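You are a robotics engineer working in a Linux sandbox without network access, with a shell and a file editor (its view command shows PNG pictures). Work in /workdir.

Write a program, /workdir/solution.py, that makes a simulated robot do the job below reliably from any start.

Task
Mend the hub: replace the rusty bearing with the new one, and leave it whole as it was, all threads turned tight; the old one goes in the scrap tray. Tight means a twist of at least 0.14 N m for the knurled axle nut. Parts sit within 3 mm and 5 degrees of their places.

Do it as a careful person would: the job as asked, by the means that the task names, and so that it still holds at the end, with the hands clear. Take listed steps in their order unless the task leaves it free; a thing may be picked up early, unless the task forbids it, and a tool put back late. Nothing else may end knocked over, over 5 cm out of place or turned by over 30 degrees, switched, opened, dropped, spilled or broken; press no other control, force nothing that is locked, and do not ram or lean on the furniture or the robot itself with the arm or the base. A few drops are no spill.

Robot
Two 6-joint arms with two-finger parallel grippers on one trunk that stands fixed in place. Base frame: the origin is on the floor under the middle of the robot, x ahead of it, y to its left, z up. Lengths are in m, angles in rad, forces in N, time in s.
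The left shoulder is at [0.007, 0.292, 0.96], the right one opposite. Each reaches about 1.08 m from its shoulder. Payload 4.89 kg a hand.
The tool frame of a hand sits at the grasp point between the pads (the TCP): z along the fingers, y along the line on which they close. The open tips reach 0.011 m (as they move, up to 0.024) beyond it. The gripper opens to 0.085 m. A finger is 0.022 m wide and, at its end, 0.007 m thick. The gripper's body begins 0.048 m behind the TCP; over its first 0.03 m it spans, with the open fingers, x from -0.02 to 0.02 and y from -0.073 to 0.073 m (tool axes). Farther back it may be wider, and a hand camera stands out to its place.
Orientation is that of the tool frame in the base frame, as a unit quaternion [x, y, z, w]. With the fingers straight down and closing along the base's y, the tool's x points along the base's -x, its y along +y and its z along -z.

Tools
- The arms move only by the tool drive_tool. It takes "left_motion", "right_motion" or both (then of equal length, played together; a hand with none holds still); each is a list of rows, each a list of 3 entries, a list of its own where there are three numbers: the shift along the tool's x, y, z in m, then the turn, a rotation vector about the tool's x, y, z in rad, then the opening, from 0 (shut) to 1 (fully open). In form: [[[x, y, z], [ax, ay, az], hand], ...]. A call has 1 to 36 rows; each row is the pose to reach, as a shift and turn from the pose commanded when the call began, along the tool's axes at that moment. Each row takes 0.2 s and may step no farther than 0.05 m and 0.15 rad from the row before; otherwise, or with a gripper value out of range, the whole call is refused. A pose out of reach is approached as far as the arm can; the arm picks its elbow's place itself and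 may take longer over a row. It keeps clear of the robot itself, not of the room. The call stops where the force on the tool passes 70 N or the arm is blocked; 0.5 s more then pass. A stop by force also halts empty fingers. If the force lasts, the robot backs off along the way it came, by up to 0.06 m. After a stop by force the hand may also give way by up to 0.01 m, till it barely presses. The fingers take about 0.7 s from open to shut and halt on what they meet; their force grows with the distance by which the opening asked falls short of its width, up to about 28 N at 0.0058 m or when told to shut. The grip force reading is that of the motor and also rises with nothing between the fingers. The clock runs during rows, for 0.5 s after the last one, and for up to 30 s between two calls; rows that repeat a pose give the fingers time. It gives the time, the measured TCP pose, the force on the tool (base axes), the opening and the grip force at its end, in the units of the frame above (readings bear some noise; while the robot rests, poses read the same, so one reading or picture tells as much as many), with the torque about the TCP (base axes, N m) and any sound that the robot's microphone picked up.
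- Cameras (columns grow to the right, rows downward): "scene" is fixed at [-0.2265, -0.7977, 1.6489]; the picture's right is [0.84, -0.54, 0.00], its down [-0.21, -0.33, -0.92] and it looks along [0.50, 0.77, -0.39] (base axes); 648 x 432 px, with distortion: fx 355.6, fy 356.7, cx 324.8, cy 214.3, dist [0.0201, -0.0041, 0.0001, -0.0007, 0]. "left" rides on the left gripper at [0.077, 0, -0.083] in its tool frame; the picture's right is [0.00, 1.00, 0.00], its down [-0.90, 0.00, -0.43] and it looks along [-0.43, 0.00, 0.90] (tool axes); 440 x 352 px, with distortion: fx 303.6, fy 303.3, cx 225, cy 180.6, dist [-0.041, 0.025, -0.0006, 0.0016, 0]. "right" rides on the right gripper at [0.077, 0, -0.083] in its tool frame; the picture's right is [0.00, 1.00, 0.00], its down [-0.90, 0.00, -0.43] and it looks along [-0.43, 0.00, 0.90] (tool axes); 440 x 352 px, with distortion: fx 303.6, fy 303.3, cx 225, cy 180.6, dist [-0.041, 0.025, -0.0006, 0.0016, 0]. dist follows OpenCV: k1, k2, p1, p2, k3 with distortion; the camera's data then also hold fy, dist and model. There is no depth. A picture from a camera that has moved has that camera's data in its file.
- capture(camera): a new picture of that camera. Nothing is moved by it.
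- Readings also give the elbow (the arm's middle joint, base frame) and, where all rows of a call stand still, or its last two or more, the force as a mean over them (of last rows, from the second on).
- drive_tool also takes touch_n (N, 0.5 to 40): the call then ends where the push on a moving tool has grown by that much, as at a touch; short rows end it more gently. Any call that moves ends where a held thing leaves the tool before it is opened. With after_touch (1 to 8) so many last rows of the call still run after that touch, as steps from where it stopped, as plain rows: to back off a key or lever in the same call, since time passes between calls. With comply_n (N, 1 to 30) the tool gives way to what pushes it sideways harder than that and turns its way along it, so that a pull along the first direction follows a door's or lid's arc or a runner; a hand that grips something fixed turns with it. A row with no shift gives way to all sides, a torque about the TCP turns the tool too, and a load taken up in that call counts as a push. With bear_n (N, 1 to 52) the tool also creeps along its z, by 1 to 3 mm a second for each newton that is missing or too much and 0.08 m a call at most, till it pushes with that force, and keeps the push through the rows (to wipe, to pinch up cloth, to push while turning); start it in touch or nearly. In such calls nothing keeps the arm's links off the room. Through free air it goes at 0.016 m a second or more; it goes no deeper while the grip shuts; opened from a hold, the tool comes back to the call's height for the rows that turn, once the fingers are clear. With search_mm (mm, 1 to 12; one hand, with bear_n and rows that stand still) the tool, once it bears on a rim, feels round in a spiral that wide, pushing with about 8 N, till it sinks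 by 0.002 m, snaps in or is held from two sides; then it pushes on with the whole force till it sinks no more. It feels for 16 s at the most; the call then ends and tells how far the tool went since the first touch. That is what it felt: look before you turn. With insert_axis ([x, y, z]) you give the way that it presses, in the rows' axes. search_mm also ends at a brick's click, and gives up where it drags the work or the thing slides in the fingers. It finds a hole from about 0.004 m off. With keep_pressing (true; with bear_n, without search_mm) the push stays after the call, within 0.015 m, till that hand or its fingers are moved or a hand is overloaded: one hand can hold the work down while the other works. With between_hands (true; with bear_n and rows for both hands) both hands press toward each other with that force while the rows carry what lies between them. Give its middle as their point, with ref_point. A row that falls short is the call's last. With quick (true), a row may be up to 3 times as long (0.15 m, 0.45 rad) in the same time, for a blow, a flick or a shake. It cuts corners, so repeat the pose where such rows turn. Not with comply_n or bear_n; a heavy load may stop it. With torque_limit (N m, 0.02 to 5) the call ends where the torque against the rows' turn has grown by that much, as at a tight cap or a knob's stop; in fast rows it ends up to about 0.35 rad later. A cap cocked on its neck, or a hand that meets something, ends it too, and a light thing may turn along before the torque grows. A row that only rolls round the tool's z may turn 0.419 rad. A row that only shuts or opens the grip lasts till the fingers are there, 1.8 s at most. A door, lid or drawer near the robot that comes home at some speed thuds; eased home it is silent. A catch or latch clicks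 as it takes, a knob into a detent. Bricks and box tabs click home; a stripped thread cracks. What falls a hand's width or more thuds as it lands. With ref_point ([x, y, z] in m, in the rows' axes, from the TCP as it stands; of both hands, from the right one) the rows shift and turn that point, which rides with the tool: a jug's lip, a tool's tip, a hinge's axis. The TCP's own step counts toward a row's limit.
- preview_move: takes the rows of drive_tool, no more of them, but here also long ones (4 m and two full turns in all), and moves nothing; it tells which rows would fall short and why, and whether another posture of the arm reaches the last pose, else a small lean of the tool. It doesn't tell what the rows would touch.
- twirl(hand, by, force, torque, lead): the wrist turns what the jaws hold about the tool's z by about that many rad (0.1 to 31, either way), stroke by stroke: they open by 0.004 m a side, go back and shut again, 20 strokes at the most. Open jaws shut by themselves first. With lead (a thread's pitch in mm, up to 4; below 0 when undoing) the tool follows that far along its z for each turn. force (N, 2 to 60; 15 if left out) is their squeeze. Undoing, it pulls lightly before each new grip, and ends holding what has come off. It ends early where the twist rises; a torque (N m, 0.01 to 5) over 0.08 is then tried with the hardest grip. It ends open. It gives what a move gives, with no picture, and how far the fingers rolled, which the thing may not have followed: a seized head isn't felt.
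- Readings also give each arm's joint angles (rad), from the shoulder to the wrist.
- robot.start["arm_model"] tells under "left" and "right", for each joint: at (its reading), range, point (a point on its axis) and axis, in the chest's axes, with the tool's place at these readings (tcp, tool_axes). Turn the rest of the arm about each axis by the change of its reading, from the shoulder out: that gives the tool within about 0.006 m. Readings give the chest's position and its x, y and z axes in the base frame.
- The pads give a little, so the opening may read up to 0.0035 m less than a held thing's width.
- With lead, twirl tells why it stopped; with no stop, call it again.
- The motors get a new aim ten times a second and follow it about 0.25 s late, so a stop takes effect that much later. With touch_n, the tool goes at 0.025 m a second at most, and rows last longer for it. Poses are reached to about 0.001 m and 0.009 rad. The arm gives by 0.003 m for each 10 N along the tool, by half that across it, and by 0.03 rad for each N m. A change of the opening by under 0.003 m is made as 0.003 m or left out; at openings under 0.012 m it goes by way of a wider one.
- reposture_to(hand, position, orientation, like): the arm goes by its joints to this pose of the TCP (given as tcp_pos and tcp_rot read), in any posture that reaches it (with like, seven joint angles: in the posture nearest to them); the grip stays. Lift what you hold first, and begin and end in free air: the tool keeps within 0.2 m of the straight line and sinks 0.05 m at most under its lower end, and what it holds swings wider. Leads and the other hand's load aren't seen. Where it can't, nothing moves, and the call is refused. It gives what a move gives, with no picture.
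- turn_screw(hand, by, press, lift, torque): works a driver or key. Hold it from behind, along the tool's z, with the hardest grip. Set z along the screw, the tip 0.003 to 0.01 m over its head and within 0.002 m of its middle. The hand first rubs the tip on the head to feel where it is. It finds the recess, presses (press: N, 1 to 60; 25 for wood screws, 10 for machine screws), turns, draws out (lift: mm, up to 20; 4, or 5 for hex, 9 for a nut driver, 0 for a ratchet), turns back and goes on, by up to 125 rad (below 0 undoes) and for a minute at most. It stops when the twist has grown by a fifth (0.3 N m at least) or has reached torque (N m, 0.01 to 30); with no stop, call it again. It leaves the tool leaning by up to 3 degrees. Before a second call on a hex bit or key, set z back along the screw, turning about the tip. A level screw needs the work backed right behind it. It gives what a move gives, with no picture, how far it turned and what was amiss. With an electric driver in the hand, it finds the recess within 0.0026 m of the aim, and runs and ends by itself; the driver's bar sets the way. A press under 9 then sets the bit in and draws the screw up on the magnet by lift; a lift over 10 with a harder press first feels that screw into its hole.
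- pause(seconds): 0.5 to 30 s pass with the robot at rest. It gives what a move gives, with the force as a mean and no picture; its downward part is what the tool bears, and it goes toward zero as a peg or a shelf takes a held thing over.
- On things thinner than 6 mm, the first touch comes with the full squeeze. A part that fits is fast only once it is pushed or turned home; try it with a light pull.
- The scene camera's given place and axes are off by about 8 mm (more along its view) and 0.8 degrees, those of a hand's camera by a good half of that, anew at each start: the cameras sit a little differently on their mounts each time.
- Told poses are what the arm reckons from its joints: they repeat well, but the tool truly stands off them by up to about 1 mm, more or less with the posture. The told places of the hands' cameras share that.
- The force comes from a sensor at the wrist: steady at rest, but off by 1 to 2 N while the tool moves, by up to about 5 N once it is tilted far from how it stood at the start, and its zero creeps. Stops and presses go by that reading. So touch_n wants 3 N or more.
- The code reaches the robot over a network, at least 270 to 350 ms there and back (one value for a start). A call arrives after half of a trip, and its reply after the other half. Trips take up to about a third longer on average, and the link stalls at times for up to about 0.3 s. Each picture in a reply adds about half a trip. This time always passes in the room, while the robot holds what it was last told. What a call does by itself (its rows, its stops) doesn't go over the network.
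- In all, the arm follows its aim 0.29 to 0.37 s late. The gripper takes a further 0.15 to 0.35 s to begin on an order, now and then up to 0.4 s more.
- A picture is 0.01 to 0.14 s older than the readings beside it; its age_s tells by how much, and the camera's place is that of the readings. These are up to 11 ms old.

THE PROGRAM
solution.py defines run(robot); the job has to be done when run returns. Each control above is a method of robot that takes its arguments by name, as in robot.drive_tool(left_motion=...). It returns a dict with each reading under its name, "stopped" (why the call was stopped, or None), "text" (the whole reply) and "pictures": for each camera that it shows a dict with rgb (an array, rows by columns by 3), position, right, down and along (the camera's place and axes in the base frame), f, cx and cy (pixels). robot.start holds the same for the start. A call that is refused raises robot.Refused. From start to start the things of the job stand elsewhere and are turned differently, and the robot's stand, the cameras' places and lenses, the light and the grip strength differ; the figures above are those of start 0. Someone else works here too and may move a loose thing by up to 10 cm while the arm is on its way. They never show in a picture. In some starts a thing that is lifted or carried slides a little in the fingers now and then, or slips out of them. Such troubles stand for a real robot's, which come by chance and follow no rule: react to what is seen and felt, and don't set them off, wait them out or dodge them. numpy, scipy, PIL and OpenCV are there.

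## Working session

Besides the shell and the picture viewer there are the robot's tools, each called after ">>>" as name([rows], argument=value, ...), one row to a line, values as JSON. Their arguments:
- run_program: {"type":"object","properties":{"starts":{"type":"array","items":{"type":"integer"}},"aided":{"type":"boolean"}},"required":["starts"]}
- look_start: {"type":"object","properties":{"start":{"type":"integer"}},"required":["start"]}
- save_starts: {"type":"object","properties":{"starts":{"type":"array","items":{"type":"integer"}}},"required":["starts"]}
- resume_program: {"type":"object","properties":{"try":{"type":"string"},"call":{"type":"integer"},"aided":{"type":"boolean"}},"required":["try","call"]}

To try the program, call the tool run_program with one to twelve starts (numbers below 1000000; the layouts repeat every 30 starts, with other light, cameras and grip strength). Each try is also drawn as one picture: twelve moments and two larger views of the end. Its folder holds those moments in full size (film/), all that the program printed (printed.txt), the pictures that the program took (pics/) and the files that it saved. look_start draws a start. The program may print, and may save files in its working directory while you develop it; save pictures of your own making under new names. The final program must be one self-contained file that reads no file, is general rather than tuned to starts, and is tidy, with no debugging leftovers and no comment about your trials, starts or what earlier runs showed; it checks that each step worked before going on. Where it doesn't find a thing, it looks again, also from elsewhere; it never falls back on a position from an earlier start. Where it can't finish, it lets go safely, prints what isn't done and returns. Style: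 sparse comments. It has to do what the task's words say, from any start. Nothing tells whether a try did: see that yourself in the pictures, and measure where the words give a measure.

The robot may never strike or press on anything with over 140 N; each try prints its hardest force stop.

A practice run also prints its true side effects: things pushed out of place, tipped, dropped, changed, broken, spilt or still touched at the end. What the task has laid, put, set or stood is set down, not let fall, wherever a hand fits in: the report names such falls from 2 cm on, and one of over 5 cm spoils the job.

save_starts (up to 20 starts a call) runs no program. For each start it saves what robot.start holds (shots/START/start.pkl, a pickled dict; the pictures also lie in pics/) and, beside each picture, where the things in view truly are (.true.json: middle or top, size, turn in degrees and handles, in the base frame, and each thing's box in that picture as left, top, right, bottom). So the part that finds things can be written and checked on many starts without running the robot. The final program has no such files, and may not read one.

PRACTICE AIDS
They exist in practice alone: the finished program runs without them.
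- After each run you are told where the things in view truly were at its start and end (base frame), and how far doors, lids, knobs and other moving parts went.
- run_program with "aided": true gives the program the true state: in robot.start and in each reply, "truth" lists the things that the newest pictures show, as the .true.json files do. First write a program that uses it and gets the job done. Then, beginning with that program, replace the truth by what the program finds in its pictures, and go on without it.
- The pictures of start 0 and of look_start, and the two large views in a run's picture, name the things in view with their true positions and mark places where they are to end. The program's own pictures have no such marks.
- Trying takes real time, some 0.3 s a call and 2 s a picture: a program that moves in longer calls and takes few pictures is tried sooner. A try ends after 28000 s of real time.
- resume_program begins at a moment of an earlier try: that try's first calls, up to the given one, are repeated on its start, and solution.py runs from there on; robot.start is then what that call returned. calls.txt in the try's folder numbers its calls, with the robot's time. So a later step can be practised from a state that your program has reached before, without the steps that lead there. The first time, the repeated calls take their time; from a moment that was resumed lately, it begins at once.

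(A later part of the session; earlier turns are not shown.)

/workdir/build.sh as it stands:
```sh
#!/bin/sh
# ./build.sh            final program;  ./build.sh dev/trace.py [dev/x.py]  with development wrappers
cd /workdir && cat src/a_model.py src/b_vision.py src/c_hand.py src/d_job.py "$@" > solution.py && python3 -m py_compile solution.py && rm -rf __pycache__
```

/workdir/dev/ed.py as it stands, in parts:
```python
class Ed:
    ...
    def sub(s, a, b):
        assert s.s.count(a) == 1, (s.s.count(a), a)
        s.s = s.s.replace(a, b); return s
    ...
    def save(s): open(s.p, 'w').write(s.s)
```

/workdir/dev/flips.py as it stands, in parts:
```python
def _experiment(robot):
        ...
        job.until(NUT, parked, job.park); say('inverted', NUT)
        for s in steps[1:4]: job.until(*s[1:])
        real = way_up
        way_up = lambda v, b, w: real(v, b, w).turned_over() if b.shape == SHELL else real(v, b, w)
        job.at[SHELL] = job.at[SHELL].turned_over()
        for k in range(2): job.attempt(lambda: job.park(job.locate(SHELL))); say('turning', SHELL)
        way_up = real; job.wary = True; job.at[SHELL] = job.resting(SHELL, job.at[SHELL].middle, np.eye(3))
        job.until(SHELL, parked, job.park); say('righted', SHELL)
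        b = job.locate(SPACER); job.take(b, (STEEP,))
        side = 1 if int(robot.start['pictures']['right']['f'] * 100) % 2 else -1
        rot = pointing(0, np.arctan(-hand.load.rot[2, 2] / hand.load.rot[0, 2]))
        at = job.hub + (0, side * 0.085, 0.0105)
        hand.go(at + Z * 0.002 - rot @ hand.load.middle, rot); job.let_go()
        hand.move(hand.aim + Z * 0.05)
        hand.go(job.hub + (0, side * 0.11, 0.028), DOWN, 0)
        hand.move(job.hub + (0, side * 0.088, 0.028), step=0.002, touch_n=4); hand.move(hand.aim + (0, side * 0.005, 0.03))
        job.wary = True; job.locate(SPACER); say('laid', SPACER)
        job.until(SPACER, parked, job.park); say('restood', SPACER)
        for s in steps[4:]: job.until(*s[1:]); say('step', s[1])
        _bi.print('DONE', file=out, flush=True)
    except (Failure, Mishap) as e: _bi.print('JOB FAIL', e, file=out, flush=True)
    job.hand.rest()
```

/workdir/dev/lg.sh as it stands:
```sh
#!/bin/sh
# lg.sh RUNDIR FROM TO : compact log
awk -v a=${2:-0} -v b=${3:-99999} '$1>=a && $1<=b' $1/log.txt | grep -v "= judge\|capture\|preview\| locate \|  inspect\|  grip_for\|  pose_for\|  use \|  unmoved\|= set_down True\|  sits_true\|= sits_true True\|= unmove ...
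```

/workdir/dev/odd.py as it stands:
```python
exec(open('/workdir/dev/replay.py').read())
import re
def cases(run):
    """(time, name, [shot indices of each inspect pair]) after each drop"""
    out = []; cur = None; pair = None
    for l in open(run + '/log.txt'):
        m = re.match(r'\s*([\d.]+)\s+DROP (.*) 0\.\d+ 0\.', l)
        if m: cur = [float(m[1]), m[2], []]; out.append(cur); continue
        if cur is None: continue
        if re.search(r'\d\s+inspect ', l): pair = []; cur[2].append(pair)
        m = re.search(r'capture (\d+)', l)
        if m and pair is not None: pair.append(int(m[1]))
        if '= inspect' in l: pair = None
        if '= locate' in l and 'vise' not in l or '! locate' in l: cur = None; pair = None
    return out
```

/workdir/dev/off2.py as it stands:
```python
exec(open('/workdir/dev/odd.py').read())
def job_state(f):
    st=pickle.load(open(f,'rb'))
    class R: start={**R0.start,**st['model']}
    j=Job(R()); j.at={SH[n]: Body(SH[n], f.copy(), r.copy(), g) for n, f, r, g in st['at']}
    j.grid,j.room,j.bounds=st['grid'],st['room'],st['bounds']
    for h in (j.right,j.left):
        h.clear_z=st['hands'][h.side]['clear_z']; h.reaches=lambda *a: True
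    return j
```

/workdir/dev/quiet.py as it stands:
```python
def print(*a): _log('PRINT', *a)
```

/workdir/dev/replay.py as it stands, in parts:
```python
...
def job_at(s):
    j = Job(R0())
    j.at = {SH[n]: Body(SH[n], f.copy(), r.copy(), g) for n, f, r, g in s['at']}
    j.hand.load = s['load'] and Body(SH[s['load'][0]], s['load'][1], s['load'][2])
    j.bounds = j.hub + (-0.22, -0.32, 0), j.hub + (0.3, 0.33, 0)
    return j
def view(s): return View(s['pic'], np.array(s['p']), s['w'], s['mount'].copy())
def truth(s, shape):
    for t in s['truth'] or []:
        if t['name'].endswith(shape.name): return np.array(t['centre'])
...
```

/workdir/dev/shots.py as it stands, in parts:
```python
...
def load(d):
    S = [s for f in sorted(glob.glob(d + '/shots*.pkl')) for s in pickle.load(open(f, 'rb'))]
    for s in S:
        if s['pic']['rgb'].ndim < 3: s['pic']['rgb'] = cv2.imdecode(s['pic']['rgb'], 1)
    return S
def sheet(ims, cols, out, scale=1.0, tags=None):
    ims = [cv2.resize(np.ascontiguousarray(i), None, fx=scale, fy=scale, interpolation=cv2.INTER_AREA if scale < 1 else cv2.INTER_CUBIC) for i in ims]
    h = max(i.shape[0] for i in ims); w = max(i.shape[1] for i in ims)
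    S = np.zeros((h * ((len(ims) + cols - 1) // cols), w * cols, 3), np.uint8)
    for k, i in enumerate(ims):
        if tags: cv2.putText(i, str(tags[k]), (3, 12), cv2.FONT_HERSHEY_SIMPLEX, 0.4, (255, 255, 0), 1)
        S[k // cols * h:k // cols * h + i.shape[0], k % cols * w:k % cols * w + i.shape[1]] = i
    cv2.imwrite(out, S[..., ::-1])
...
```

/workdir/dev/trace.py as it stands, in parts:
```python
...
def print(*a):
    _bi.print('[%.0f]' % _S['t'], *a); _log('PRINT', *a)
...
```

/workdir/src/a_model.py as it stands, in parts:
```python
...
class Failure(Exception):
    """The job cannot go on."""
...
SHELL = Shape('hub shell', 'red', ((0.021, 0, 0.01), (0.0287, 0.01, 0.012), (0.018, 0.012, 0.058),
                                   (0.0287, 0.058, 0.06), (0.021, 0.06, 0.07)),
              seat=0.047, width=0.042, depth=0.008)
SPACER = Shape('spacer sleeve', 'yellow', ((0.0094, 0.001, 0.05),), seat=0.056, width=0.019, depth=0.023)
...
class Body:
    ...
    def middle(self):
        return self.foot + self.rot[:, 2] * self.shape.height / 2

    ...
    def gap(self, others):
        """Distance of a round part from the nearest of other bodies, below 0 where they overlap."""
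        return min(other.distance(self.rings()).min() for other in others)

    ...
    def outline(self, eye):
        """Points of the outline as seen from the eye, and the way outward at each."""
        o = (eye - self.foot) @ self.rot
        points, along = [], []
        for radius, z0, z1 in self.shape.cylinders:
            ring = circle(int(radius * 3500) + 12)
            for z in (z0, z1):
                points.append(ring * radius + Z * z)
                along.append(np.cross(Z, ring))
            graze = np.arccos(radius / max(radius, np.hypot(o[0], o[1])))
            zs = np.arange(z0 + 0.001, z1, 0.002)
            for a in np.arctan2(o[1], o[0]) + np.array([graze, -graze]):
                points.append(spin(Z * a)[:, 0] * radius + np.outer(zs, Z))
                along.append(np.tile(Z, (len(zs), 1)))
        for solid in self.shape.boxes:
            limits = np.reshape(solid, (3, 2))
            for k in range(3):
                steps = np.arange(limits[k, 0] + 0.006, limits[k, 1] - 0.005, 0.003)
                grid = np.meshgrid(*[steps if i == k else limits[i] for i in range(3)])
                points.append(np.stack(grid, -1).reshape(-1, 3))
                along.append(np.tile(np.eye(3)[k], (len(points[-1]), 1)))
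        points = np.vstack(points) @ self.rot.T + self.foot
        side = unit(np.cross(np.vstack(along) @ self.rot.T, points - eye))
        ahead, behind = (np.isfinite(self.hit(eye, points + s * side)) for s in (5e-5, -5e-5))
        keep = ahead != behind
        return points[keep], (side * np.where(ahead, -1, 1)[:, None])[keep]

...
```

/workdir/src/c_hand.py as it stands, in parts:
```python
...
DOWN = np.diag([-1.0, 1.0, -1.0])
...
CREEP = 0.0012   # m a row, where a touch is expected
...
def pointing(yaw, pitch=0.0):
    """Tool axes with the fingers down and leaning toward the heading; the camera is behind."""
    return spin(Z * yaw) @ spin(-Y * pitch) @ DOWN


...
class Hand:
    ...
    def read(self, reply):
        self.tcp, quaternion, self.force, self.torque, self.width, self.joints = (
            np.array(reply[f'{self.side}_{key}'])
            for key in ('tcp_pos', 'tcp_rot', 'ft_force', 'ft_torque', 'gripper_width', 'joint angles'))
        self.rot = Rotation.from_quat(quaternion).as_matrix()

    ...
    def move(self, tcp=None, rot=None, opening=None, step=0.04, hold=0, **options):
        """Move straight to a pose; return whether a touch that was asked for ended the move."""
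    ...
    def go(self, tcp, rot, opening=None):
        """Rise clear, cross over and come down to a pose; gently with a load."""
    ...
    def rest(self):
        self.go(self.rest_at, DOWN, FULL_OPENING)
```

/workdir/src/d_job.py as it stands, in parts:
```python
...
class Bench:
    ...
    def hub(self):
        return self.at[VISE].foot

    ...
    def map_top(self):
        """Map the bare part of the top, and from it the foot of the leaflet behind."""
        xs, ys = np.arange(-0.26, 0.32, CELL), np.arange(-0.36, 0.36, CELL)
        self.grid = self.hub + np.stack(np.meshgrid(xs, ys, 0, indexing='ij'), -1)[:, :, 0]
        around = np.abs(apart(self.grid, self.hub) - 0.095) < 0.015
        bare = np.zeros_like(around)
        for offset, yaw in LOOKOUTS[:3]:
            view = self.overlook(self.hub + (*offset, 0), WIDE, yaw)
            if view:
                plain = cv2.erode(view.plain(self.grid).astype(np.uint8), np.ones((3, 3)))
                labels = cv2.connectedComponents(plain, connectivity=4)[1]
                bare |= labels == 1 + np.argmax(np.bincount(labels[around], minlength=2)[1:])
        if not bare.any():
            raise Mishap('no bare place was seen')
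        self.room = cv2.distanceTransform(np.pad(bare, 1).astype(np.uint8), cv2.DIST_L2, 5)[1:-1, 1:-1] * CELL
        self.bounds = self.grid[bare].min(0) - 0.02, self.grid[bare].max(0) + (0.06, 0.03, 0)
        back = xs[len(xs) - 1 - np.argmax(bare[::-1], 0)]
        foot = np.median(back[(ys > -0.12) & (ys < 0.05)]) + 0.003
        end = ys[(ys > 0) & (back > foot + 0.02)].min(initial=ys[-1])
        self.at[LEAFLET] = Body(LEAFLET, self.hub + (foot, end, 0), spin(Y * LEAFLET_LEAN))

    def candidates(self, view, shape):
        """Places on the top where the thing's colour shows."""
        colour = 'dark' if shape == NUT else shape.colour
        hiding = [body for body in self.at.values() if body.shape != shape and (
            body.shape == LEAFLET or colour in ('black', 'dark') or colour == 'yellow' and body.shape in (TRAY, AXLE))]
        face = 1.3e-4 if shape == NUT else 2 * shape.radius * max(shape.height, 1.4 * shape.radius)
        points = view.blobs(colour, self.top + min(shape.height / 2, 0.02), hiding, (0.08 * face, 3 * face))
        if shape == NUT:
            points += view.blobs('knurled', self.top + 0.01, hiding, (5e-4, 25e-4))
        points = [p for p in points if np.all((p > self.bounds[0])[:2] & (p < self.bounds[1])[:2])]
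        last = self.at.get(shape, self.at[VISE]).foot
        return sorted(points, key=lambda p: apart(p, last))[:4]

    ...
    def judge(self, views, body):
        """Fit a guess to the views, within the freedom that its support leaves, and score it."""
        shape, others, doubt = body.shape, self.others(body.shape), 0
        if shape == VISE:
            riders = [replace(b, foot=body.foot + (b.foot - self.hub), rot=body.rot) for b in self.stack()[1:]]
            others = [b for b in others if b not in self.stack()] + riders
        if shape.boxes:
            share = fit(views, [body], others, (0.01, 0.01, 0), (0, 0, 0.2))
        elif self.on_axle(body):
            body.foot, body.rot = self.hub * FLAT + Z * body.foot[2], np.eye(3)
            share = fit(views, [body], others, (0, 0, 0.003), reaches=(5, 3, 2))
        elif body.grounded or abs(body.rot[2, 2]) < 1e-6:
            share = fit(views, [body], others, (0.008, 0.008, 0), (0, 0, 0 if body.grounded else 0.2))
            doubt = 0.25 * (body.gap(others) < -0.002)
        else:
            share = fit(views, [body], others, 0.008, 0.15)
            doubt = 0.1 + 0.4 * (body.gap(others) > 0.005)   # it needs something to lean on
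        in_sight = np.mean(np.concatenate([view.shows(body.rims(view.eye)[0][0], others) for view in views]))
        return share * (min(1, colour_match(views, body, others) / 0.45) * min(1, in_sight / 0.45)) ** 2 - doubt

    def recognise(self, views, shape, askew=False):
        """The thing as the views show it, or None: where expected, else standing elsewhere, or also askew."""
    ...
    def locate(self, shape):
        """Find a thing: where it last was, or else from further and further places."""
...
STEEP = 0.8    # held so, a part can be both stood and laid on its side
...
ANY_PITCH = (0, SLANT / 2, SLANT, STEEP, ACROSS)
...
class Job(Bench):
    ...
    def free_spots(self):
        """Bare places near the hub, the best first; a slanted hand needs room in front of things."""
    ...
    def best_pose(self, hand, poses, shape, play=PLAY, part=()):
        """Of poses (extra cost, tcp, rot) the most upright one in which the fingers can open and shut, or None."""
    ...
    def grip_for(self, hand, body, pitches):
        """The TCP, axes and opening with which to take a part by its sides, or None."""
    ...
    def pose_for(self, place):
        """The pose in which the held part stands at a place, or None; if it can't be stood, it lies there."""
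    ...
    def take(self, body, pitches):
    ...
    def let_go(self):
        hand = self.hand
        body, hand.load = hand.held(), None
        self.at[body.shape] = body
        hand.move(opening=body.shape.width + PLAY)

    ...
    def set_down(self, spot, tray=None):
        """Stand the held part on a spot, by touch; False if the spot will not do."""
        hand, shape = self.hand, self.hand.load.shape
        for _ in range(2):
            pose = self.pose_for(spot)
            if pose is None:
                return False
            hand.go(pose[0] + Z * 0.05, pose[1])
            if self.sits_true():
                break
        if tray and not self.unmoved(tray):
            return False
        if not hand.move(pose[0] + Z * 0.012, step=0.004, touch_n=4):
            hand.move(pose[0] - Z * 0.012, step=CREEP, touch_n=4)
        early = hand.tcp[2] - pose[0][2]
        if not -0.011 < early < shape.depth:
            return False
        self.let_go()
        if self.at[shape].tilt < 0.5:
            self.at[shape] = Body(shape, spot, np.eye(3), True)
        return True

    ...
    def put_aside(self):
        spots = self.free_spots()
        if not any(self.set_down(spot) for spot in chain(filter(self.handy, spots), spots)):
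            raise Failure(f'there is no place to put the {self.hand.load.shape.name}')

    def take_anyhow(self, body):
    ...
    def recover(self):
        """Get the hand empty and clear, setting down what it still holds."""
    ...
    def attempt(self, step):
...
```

```bash
cd /workdir; f() { sh dev/lg.sh $1 $2 $3 190 | grep -v "touch_n': [67]\|set_down \[\|= set_down False\|= pose_for\|= grip_for"; }; echo 87; f runs/023_start87 884 930; echo 71;  f runs/023_start71 860 1110; echo 60; f runs/023_start60 900 1100 | head -30; echo 82; f runs/023_start82 970 1210
```

```text
87
 901.8 = sits_true False
71
 874.3 = inspect <hub shell [ 0.6904 -0.0198 0.9206] tilt 3.14 err_mm [0.4 0.2 0.6]>
 904.1 put_aside
 925.7 #338 {'touch_n': 4} p [0.7253, -0.0549, 0.9026] F [1.4, -1.9, -1.6] Tz -0.03 w 0.0421 
 929.3 #339 {'touch_n': 4} p [0.7257, -0.0548, 0.89] F [1.4, -2.7, -0.1] Tz -0.1 w 0.0421 row 14: TOUCH
 930.8 SAY turning
 953.1 = inspect <hub shell [ 0.7194 -0.0401 0.8793] tilt 1.57 err_mm [0.7 0.7 0.3]>
 986.9 put_aside
1008.2 #375 {'touch_n': 4} p [0.6974, -0.0275, 0.9477] F [1.3, -2.7, -0.9] Tz -0.1 w 0.0408 
1011.8 #376 {'touch_n': 4} p [0.6978, -0.0272, 0.9357] F [1.6, -3.3, 0.5] Tz -0.12 w 0.0408 row 14: TOUCH
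1013.5 SAY turning
1013.5 until hub shell fn fn
1036.7 = inspect <hub shell [ 0.6896 -0.0187 0.9206] tilt 3.14 err_mm [0.6 0.3 0.6]>
1061.6 put_aside
1079.7 = sits_true False
60
 908.1 put_aside
 936.2 #315 {'touch_n': 4} p [0.6193, 0.0004, 0.9021] F [-0.3, -2.6, 1.4] Tz 0.04 w 0.0422 
 939.8 #316 {'touch_n': 4} p [0.6192, -0.0002, 0.8907] F [0.8, -2.2, 2.9] Tz 0.09 w 0.0422 row 14: TOUCH
 941.6 SAY turning
 965.8 = inspect <hub shell [0.6247 0.0156 0.8791] tilt 1.57 err_mm [-0.3 0.6 0.1]>
1006.2 put_aside
1013.0 #345 {} p [0.6172, 0.1022, 1.0465] F [1.3, 1.3, 1.3] Tz -0.24 w 0.0 heard: thud | row 23: the held thing left the tool; the commanded pose is now the measured one
1013.0 PRINT Setback: the hub shell slipped.
1013.0 recover
1016.2 SAY turning
1016.2 until hub shell fn fn
82
 970.2 SAY turning
 970.2 until hub shell fn fn
 992.1 = inspect <hub shell [ 0.6199 -0.259 0.9199] tilt 3.14 err_mm [-120.1 -149. -47.1]>
1018.5 put_aside
1039.9 #379 {'touch_n': 4} p [0.6701, -0.2603, 0.9017] F [-0.7, -0.5, -0.1] Tz -0.04 w 0.0409 
1043.8 #380 {'touch_n': 4} p [0.6706, -0.2603, 0.8877] F [-1.1, -0.4, 1.5] Tz -0.03 w 0.0403 row 15: TOUCH
1068.1 = inspect <hub shell [ 0.6555 -0.2586 0.8786] tilt 1.57 err_mm [-119.5 -149.2 -53.4]>
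1108.5 put_aside
1129.2 #415 {'touch_n': 4} p [0.6296, -0.2606, 0.9464] F [-0.7, -0.4, -0.3] Tz -0.04 w 0.0409 
1132.8 #416 {'touch_n': 4} p [0.6299, -0.2607, 0.9342] F [-0.8, -0.4, 1.7] Tz -0.01 w 0.0409 row 14: TOUCH
1140.7 = inspect <hub shell [ 0.6191 -0.2627 0.8499] tilt 0.00 G err_mm [-120.9 -152.7 -47.1]>
1140.7 SAY righted
1146.1 = inspect <spacer sleeve [0.6801 0.1198 0.8499] tilt 0.00 G>
```

```bash
cd /workdir; cat > /tmp/a.py <<'E'
exec(open('/workdir/dev/off2.py').read())
ims=[];tags=[]
for run,a,b in (('87',880,930),('71',905,935),('71',985,1110),('60',985,1030)):
    S=load('runs/023_start'+run)
    for i,s in enumerate(S):
        if a<=float(s['tag'])<=b and s['load']:
            t=[t for t in s['truth'] or [] if t['name']=='hub shell']
            print(run,i,s['tag'],np.round(s['load'][1],4),np.round(s['load'][2][:,2],2),t and (t[0]['centre'],t[0]['tilt']))
            ims.append(s['pic']['rgb']); tags.append('%s %d %s'%(run,i,s['tag']))
sheet(ims,4,'/tmp/s.png',0.9,tags)
E
python3 /tmp/a.py
```

```text
87 69 902 [ 0.0032 -0.      0.0182] [0.72 0.   0.7 ] ([0.51, 0.06, 0.919], 72)
71 75 922 [ 0.0029 -0.      0.0182] [0.72 0.   0.7 ] ([0.69, -0.02, 0.927], 87)
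71 83 1005 [-0.0535 -0.      0.0674] [ 0.72  0.   -0.7 ] ([0.689, -0.019, 0.935], 179)
71 91 1080 [ 0.0032 -0.      0.0187] [0.72 0.   0.7 ] ([0.692, -0.022, 0.917], 112)
```

View /tmp/s.png

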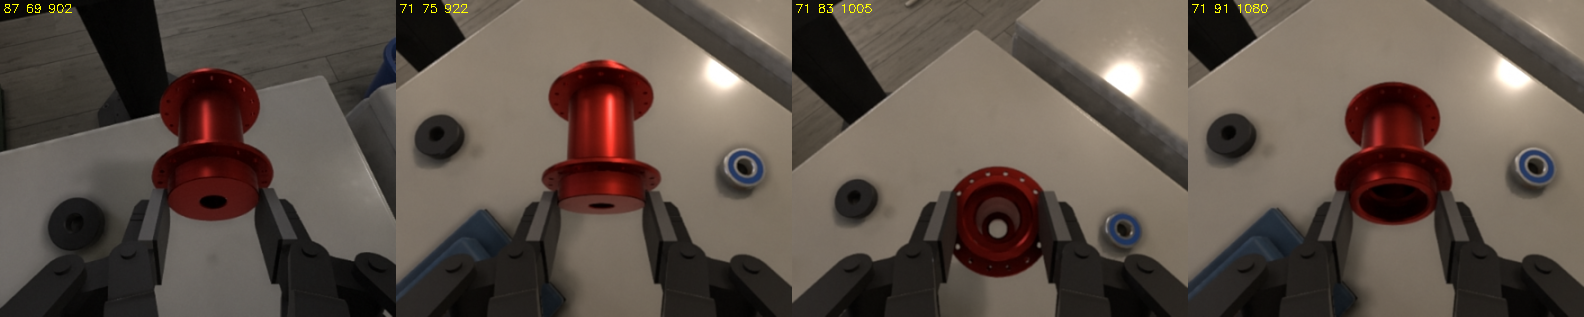

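```bash
cd /workdir; awk '$1>=1146' runs/023_start82/log.txt | cut -c1-260; tail -22 runs/023_start82/calls.txt | tr '\n' ';'; echo; awk '$1>=1016' runs/023_start60/log.txt | grep -v capture | cut -c1-200 | head -40
```

```text
1146.1      #426 capture 98
1146.1      = judge 0.94 <spacer sleeve [0.6801 0.1198 0.8499] tilt 0.00 G>
1146.1    = inspect <spacer sleeve [0.6801 0.1198 0.8499] tilt 0.00 G> cpu 0.2
1146.1  = locate <spacer sleeve [0.6801 0.1198 0.8499] tilt 0.00 G> cpu 0.2
1146.1  take <spacer sleeve [0.6801 0.1198 0.8499] tilt 0.00 G> (0.8000)
1146.1    reach_round <spacer sleeve [0.6801 0.1198 0.8499] tilt 0.00 G> (0.8000)
1146.1      grip_for right <spacer sleeve [0.6801 0.1198 0.8499] tilt 0.00 G> (0.8000)
1146.1        #427 preview ['every row is in reach']
1146.1      = grip_for ([0.668  0.1198 0.9011], R(z=[ 0.72  0.   -0.7 ] y=[0. 1. 0.]), 0.0330) cpu 0.1
1154.4      #429 drive_tool {'touch_n': 7} p [0.6665, 0.1195, 0.9406] F [-0.3, 1.5, 0.6] Tz -0.12 w 0.0333 
1154.4      #430 capture 99
1158.6      #431 drive_tool {'touch_n': 6} p [0.6666, 0.1197, 0.905] F [0.1, 0.5, 0.1] Tz -0.02 w 0.0333 
423 1144.2 s drive_tool;424 1144.6 s capture;425 1146.1 s drive_tool;426 1146.5 s capture;427 1147.3 s preview_move;428 1149.7 s drive_tool;429 1154.4 s drive_tool;430 1154.8 s capture;431 1158.6 s drive_tool;432 1159.8 s drive_tool;433 1161.0 s drive_tool;434 1162.1 s drive_tool;435 1163.3 s drive_tool;436 1164.5 s drive_tool;437 1166.2 s drive_tool;438 1171.8 s drive_tool;439 1178.8 s drive_tool;440 1181.6 s drive_tool;441 1188.6 s drive_tool;442 1195.6 s drive_tool;443 1196.8 s drive_tool;444 1201.4 s drive_tool;
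1016.2  SAY turning
1016.2  until hub shell fn fn
1016.2    use right
1016.2    locate hub shell
1016.2      inspect hub shell [0.6248 0.0502 0.8854]
1076.7      inspect hub shell [0.6509 0.1982 0.8704] -1.3000
1088.4      inspect hub shell [0.645  0.1736 0.8704] 1.3000
1094.6    ! locate Failure the hub shell was not found
1094.6  ! until Failure the hub shell was not found
```

View /workdir/runs/023_start82/film.png

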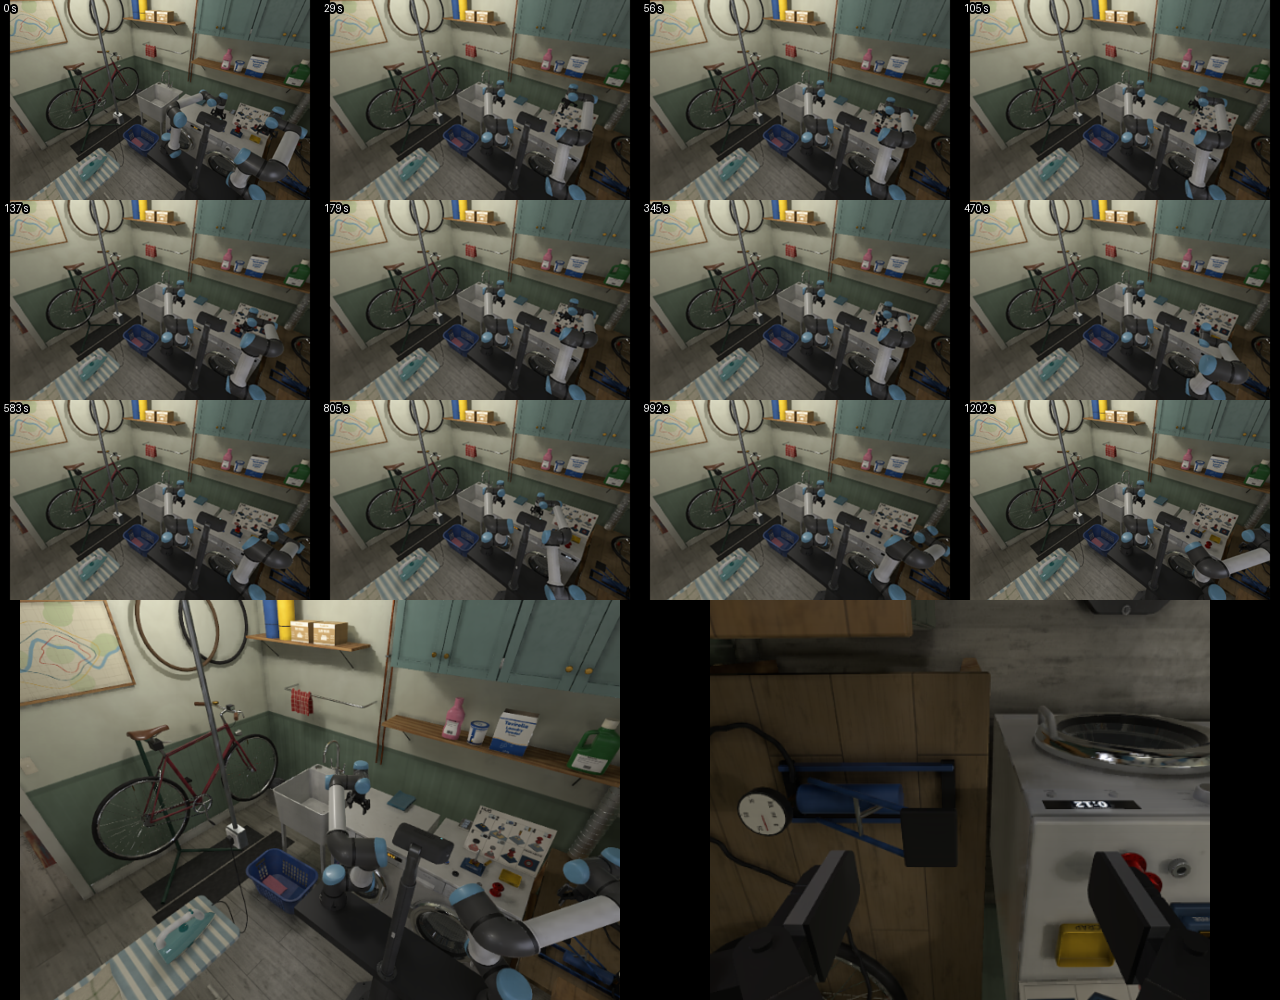

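```bash
cd /workdir; python3 - <<'E'
import sys; sys.path.insert(0,'dev')
from ed import Ed
e=Ed('d_job.py')
e.sub('''        hand, shape = self.hand, self.hand.load.shape
        for _ in range(2):
            pose = self.pose_for(spot)
''','''        hand, shape, pose = self.hand, self.hand.load.shape, None
        for _ in range(2):
            pose = self.pose_for(spot) or pose
''')
e.sub('''        spots = self.free_spots()
        if not any(self.set_down(spot) for spot in chain(filter(self.handy, spots), spots)):
            raise Failure(f'there is no place to put the {self.hand.load.shape.name}')
''','''        """Set the held part down where it is handy, else where it can be, at last just as it hangs."""
        hand, spots = self.hand, self.free_spots()
        if not any(self.set_down(spot) for spot in chain(filter(self.handy, spots), spots)):
            hand.go(spots[0] + Z * 0.12, DOWN)
            hand.move(spots[0] + Z * 0.02, step=CREEP, touch_n=4)
            self.let_go()
''')
e.sub("self.grid[bare].max(0) + (0.06, 0.03, 0)","self.grid[bare].max(0) + (0.06, 0.1, 0)")
e.save()
s=open('dev/flips.py').read()
a=s.index("        b = job.locate(SPACER)"); b=s.index("        job.wary = True; job.locate(SPACER)")
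s=s[:a]+'''        for k in range(3):
            if job.attempt(lambda: job.take(job.locate(SPACER), (STEEP,))): break
        at = job.hub + (-0.085, 0, 0.0105); l = hand.load
        pose = job.best_pose(hand, [(0, at - r @ l.middle, r) for r in (pointing(y, np.arctan(-l.rot[2, 2] / l.rot[0, 2])) for y in (1.57, -1.57))], SPACER)
        if pose:
            hand.go(pose[0] + Z * 0.001, pose[1]); job.let_go(); hand.move(hand.aim + Z * 0.05)
            hand.go(job.hub + (-0.115, 0, 0.028), DOWN, 0)
            hand.move(job.hub + (-0.076, 0, 0.028), step=0.001, touch_n=4); hand.move(hand.aim + (-0.005, 0, 0.03))
        else: job.put_aside()
'''+s[b:]
s=s.replace("    job.hand.rest()","    job.recover(); job.hand.rest()")
open('dev/flips.py','w').write(s)
E
./build.sh dev/trace.py dev/flips.py dev/quiet.py
cat > /tmp/a.py <<'E'
exec(open('/workdir/dev/off2.py').read())
S=load('runs/023_start60')
ims=[];tags=[]
for i,s in enumerate(S):
    if float(s['tag'])>1016:
        ims.append(s['pic']['rgb']); tags.append('%d %s'%(i,s['tag']))
sheet(ims,5,'/tmp/s.png',0.8,tags)
E
python3 /tmp/a.py
```

```text
(no output)
```

View /tmp/s.png

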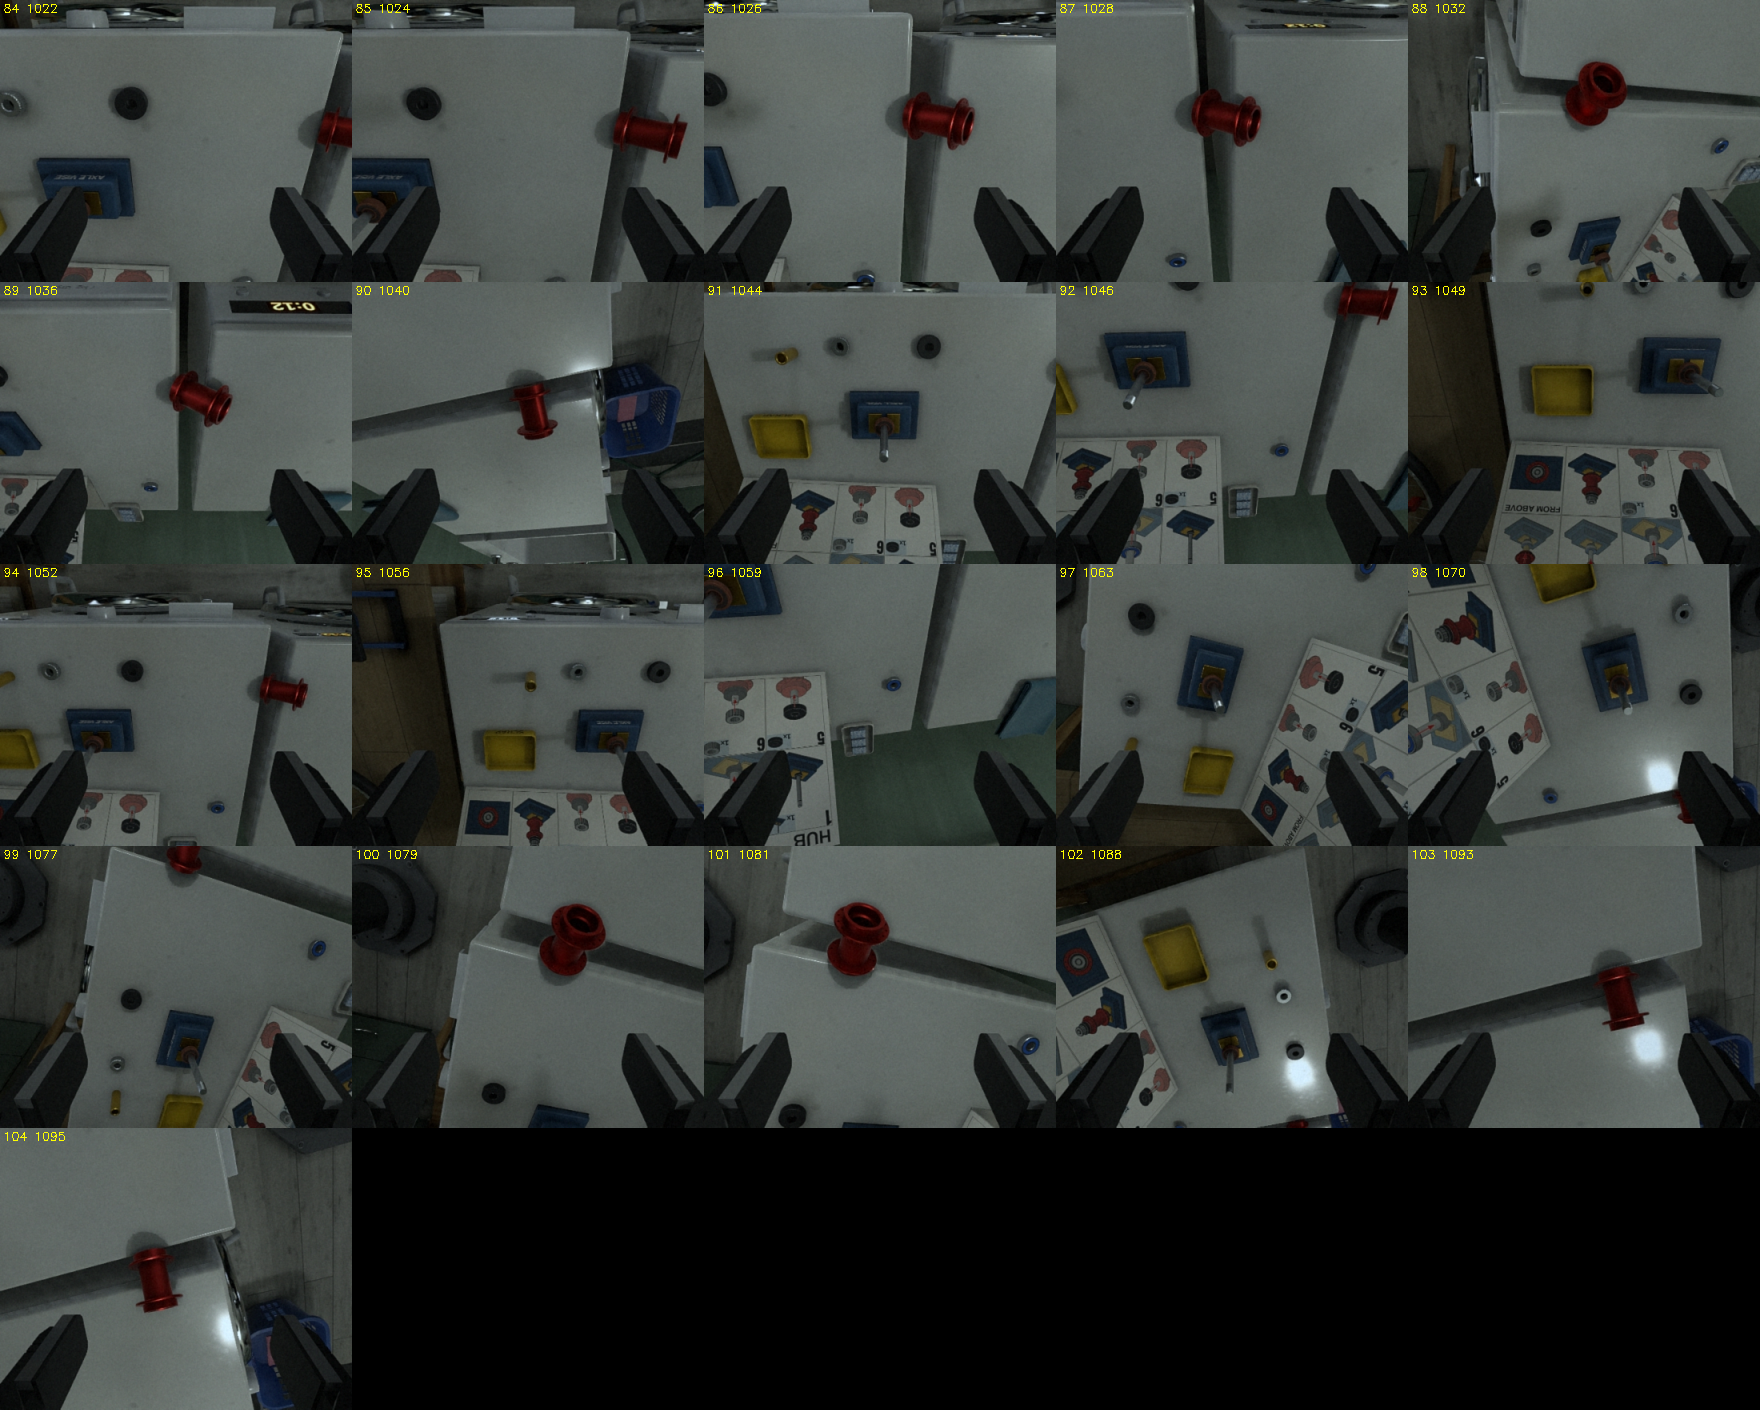

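```bash
cd /workdir; python3 - <<'E'
import sys; sys.path.insert(0,'dev')
from ed import Ed
e=Ed('d_job.py')
e.sub("self.grid[bare].min(0) - 0.02, self.grid[bare].max(0) + (0.06, 0.1, 0)","self.grid[bare].min(0), self.grid[bare].max(0)")
e.sub('''        points = [p for p in points if np.all((p > self.bounds[0])[:2] & (p < self.bounds[1])[:2])]
''','''        points = [p for p in points if self.beyond_top(p) < 0.06]
''')
e.sub('''    def candidates(self, view, shape):''','''    def beyond_top(self, point):
        return np.maximum(self.bounds[0] - point, point - self.bounds[1])[:2].max()

    def candidates(self, view, shape):''')
e.sub('''            doubt = 0.1 + 0.4 * (body.gap(others) > 0.005)   # it needs something to lean on
''','''            propped = body.gap(others) < 0.005 or self.beyond_top(body.middle) > -0.015
            doubt = 0.1 if propped else 0.5
''')
e.save()
s=open('dev/replay.py').read().replace("j.hub + (-0.22, -0.32, 0), j.hub + (0.3, 0.33, 0)","j.hub + (-0.195, -0.295, 0), j.hub + (0.26, 0.295, 0)")
open('dev/replay.py','w').write(s)
E
./build.sh dev/trace.py dev/flips.py dev/quiet.py
cat > /tmp/a.py <<'E'
exec(open('/workdir/dev/off2.py').read())
S=load('runs/023_start60')
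for f in sorted(glob.glob('runs/02[23]*/state_5*.pkl'))[:14]:
    j=job_state(f); print(f,(j.bounds[0]+0.02-j.hub)[:2].round(3),(j.bounds[1]-(0.06,0.03,0)-j.hub)[:2].round(3))
j=job_at(S[86]); V=[view(s) for s in S[86:91]]; j.wary=True
b=j.recognise(V,SHELL,True); print(b and (b.middle,b.rot[:,2],j.judge(V,b)), truth(S[86],SHELL))
js=job_state(sorted(glob.glob('runs/023_start60/state*'))[-1]); js.at=j.at
print(js.grip_for(js.right,b,ANY_PITCH), js.grip_for(js.left,b,ANY_PITCH))
E
python3 /tmp/a.py
```

```text
runs/022_start34/state_57.pkl [-0.21 -0.29] [0.32  0.294]
runs/022_start48/state_57.pkl [-0.208 -0.29 ] [0.32  0.292]
runs/022_start51/state_57.pkl [-0.212 -0.29 ] [0.32  0.292]
runs/022_start77/state_57.pkl [-0.212 -0.292] [0.32  0.292]
(array([0.6522, 0.2222, 0.8664]), array([ 0.0025, -0.8174, -0.5761]), np.float64(0.7957571131626362)) [0.652 0.222 0.866]
(array([0.6541, 0.2448, 0.9039]), array([[-0.0024,  0.9931, -0.117 ],
       [ 0.8172,  0.0694,  0.5722],
       [ 0.5764, -0.0943, -0.8117]]), 0.056) (array([0.6533, 0.2569, 0.9041]), array([[-0.0833,  0.9931, -0.0823],
       [ 0.9849,  0.0694, -0.1588],
       [-0.152 , -0.0943, -0.9839]]), 0.056)
```

```bash
cd /workdir; python3 - <<'E'
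import sys; sys.path.insert(0,'dev')
from ed import Ed
e=Ed('d_job.py')
e.sub("self.bounds = self.grid[bare].min(0), self.grid[bare].max(0)","self.bounds = np.array([self.grid[bare].min(0), self.grid[bare].max(0)])[:, :2]")
e.sub('''        points = [p for p in points if self.beyond_top(p) < 0.06]
''','''        points = [p for p in points if np.all((self.bounds[0] - 0.02 < p[:2]) & (p[:2] < self.bounds[1] + 0.06))]
''')
e.sub('''    def beyond_top(self, point):
        return np.maximum(self.bounds[0] - point, point - self.bounds[1])[:2].max()

''','')
e.sub('''            propped = body.gap(others) < 0.005 or self.beyond_top(body.middle) > -0.015
            doubt = 0.1 if propped else 0.5
''','''            at_edge = np.abs(self.bounds - body.middle[:2]).min() < 0.045
            doubt = 0.1 if at_edge or body.gap(others) < 0.005 else 0.5   # it needs something to lean on
''')
e.save()
s=open('dev/replay.py').read().replace("j.hub + (-0.195, -0.295, 0), j.hub + (0.26, 0.295, 0)","j.hub[:2] + np.array([(-0.21, -0.29), (0.32, 0.292)])")
open('dev/replay.py','w').write(s)
E
./build.sh dev/trace.py dev/flips.py dev/quiet.py; sed -i '/^for f in sorted/,+1d' /tmp/a.py; python3 /tmp/a.py | head -1; awk 'length>120{print FILENAME": "FNR": "length}' src/*.py
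```

```text
(array([0.6522, 0.2222, 0.8664]), array([ 0.0025, -0.8174, -0.5761]), np.float64(0.7957571131626362)) [0.652 0.222 0.866]
```

>>> run_program(starts=[117,90,101,112], aided=true)

```text
start 117: the program ran to its end; ended at 2573 s after 922 calls; force stops 0; side effects: none; picture: runs/024_start117/film.png
truly, at the start (base frame, m): new bearing middle [0.702, 0.055, 0.855], turned -40.0 degrees; hub shell middle [0.64, -0.11, 0.932], turned -90.0 degrees; dust cover middle [0.64, -0.11, 0.972], turned -90.0 degrees; knurled axle nut middle [0.64, -0.11, 0.986], turned -90.0 degrees; scrap top [0.68, -0.3, 0.854], turned -90.0 degrees; scrap tray middle [0.68, -0.3, 0.861], turned -90.0 degrees; axle vise middle [0.64, -0.11, 0.922], turned -90.0 degrees; leaflet middle [0.838, -0.127, 0.978], turned -89.0 degrees; tumble dryer water tank middle [0.513, 0.079, 0.768], slid to 0.0 (shut 0.0, open 0.2); washing machine start button middle [0.464, 0.275, 0.76], slid to -0.0 (shut 0.0, open 0.002)
truly, at the end (base frame, m): new bearing middle [0.64, -0.11, 0.901], turned -24.0 degrees; hub shell middle [0.64, -0.11, 0.932], turned -93.0 degrees; dust cover middle [0.64, -0.11, 0.972], turned -106.0 degrees; knurled axle nut middle [0.64, -0.11, 0.986], turned 163.0 degrees; rusty bearing middle [0.682, -0.3, 0.859], turned -90.0 degrees; scrap top [0.68, -0.3, 0.854], turned -90.0 degrees; foot pump pedal middle [0.45, -0.59, 0.867], turned to -0.0 degrees (shut 0.0, open 24.0)
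truly, parts that move: tumble dryer water tank slides from 0 (shut) to 200 (open) mm: 0 at the start, 0 to 0 on the way, 0 at the end; washing machine start button slides from 0 (shut) to 2 (open) mm: -0 at the start, -0 to -0 on the way, -0 at the end; tumble dryer program dial turns from 0 (shut) to 315 (open) degrees: -0 at the start, -0 to -0 on the way, -0 at the end; tumble dryer door turns from 0 (shut) to 130 (open) degrees: 0 at the start, 0 to 0 on the way, 0 at the end; washing machine power button slides from 0 (shut) to 2 (open) mm: -0 at the start, -0 to -0 on the way, -0 at the end; tumble dryer power button slides from 0 (shut) to 2 (open) mm: -0 at the start, -0 to -0 on the way, -0 at the end; tumble dryer start button slides from 0 (shut) to 2 (open) mm: -0 at the start, -0 to -0 on the way, -0 at the end; foot pump pedal turns from 0 (shut) to 24 (open) degrees: -0 at the start, -0 to -0 on the way, -0 at the end
end t 2573 cpu 315 pics 209

start 90: the program ran to its end; ended at 2431 s after 896 calls; force stops 0; side effects: none; picture: runs/024_start90/film.png
truly, at the start (base frame, m): new bearing middle [0.945, 0.13, 0.855], turned -89.0 degrees; hub shell middle [0.74, -0.11, 0.932], turned -90.0 degrees; dust cover middle [0.74, -0.11, 0.972], turned -90.0 degrees; knurled axle nut middle [0.74, -0.11, 0.986], turned -90.0 degrees; scrap top [0.78, -0.3, 0.854], turned -90.0 degrees; tumble dryer power button middle [0.539, -0.26, 0.76], slid to -0.0 (shut 0.0, open 0.002); tumble dryer start button middle [0.539, -0.365, 0.76], slid to -0.0 (shut 0.0, open 0.002); foot pump pedal middle [0.55, -0.59, 0.867], turned to -0.0 degrees (shut 0.0, open 24.0); tumble dryer water tank middle [0.613, 0.078, 0.768], slid to 0.0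 (shut 0.0, open 0.2); scrap tray middle [0.78, -0.3, 0.861], turned -90.0 degrees; tumble dryer program dial middle [0.531, -0.105, 0.776], turned to -0.0 degrees (shut 0.0, open 315.0); axle vise middle [0.74, -0.11, 0.922], turned -90.0 degrees
truly, at the end (base frame, m): new bearing middle [0.74, -0.11, 0.901], turned -89.0 degrees; hub shell middle [0.74, -0.11, 0.932], turned -149.0 degrees; dust cover middle [0.74, -0.11, 0.972], turned -96.0 degrees; knurled axle nut middle [0.74, -0.11, 0.986], turned -16.0 degrees; rusty bearing middle [0.782, -0.3, 0.859], turned -90.0 degrees; scrap top [0.78, -0.3, 0.854], turned -90.0 degrees; foot pump pedal middle [0.55, -0.59, 0.867], turned to -0.0 degrees (shut 0.0, open 24.0)
truly, parts that move: tumble dryer power button slides from 0 (shut) to 2 (open) mm: -0 at the start, -0 to -0 on the way, -0 at the end; tumble dryer start button slides from 0 (shut) to 2 (open) mm: -0 at the start, -0 to -0 on the way, -0 at the end; foot pump pedal turns from 0 (shut) to 24 (open) degrees: -0 at the start, -0 to -0 on the way, -0 at the end; tumble dryer water tank slides from 0 (shut) to 200 (open) mm: 0 at the start, 0 to 0 on the way, 0 at the end; tumble dryer program dial turns from 0 (shut) to 315 (open) degrees: -0 at the start, -0 to -0 on the way, -0 at the end; tumble dryer door turns from 0 (shut) to 130 (open) degrees: 0 at the start, 0 to 0 on the way, 0 at the end; washing machine start button slides from 0 (shut) to 2 (open) mm: -0 at the start, -0 to -0 on the way, -0 at the end; washing machine power button slides from 0 (shut) to 2 (open) mm: -0 at the start, -0 to -0 on the way, -0 at the end
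end t 2431 cpu 287 pics 197

start 101: the program ran to its end; ended at 1443 s after 551 calls; force stops 0; side effects: none; picture: runs/024_start101/film.png
truly, at the start (base frame, m): new bearing middle [0.764, 0.062, 0.855], turned -160.0 degrees; hub shell middle [0.69, -0.16, 0.932], turned -90.0 degrees; scrap top [0.73, -0.35, 0.854], turned -90.0 degrees; scrap tray middle [0.73, -0.35, 0.861], turned -90.0 degrees; foot pump pedal middle [0.5, -0.64, 0.867], turned to -0.0 degrees (shut 0.0, open 24.0); tumble dryer start button middle [0.489, -0.415, 0.76], slid to -0.0 (shut 0.0, open 0.002); tumble dryer power button middle [0.489, -0.31, 0.76], slid to -0.0 (shut 0.0, open 0.002); axle vise middle [0.69, -0.16, 0.922], turned -90.0 degrees
truly, at the end (base frame, m): 
truly, parts that move: foot pump pedal turns from 0 (shut) to 24 (open) degrees: -0 at the start, -0 to -0 on the way, -0 at the end; tumble dryer start button slides from 0 (shut) to 2 (open) mm: -0 at the start, -0 to -0 on the way, -0 at the end; tumble dryer power button slides from 0 (shut) to 2 (open) mm: -0 at the start, -0 to -0 on the way, -0 at the end; tumble dryer program dial turns from 0 (shut) to 315 (open) degrees: -0 at the start, -0 to -0 on the way, -0 at the end; tumble dryer water tank slides from 0 (shut) to 200 (open) mm: 0 at the start, 0 to 0 on the way, 0 at the end; tumble dryer door turns from 0 (shut) to 130 (open) degrees: 0 at the start, 0 to 0 on the way, 0 at the end; washing machine start button slides from 0 (shut) to 2 (open) mm: -0 at the start, -0 to -0 on the way, -0 at the end; washing machine power button slides from 0 (shut) to 2 (open) mm: -0 at the start, -0 to -0 on the way, -0 at the end
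end t 1443 cpu 206 pics 121

start 112: the program ran to its end; ended at 2409 s after 931 calls; force stops 0; side effects: none; picture: runs/024_start112/film.png
truly, at the start (base frame, m): new bearing middle [0.676, 0.025, 0.855], turned 13.0 degrees; hub shell middle [0.74, -0.11, 0.932], turned -90.0 degrees; dust cover middle [0.74, -0.11, 0.972], turned -90.0 degrees; knurled axle nut middle [0.74, -0.11, 0.986], turned -90.0 degrees; scrap top [0.78, -0.3, 0.854], turned -90.0 degrees; washing machine start button middle [0.564, 0.275, 0.76], slid to -0.0 (shut 0.0, open 0.002); tumble dryer water tank middle [0.613, 0.079, 0.768], slid to 0.0 (shut 0.0, open 0.2); foot pump pedal middle [0.55, -0.59, 0.867], turned to -0.0 degrees (shut 0.0, open 24.0); tumble dryer start button middle [0.539, -0.365, 0.76], slid to -0.0 (shut 0.0, open 0.002); tumble dryer power button middle [0.539, -0.26, 0.76], slid to -0.0 (shut 0.0, open 0.002); scrap tray middle [0.78, -0.3, 0.861], turned -90.0 degrees; washing machine power button middle [0.564, 0.38, 0.76], slid to -0.0 (shut 0.0, open 0.002)
truly, at the end (base frame, m): new bearing middle [0.74, -0.11, 0.901], turned 13.0 degrees; hub shell middle [0.74, -0.11, 0.932], turned -118.0 degrees; dust cover middle [0.74, -0.11, 0.972], turned -99.0 degrees; knurled axle nut middle [0.74, -0.11, 0.986], turned 131.0 degrees; rusty bearing middle [0.781, -0.3, 0.859], turned -75.0 degrees; scrap top [0.78, -0.3, 0.854], turned -90.0 degrees; foot pump pedal middle [0.55, -0.59, 0.867], turned to -0.0 degrees (shut 0.0, open 24.0)
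truly, parts that move: washing machine start button slides from 0 (shut) to 2 (open) mm: -0 at the start, -0 to -0 on the way, -0 at the end; tumble dryer water tank slides from 0 (shut) to 200 (open) mm: 0 at the start, 0 to 0 on the way, 0 at the end; foot pump pedal turns from 0 (shut) to 24 (open) degrees: -0 at the start, -0 to -0 on the way, -0 at the end; tumble dryer start button slides from 0 (shut) to 2 (open) mm: -0 at the start, -0 to -0 on the way, -0 at the end; tumble dryer power button slides from 0 (shut) to 2 (open) mm: -0 at the start, -0 to -0 on the way, -0 at the end; washing machine power button slides from 0 (shut) to 2 (open) mm: -0 at the start, -0 to -0 on the way, -0 at the end; tumble dryer program dial turns from 0 (shut) to 315 (open) degrees: -0 at the start, -0 to -0 on the way, -0 at the end; tumble dryer door turns from 0 (shut) to 130 (open) degrees: 0 at the start, 0 to 0 on the way, 0 at the end
end t 2409 cpu 257 pics 203
```

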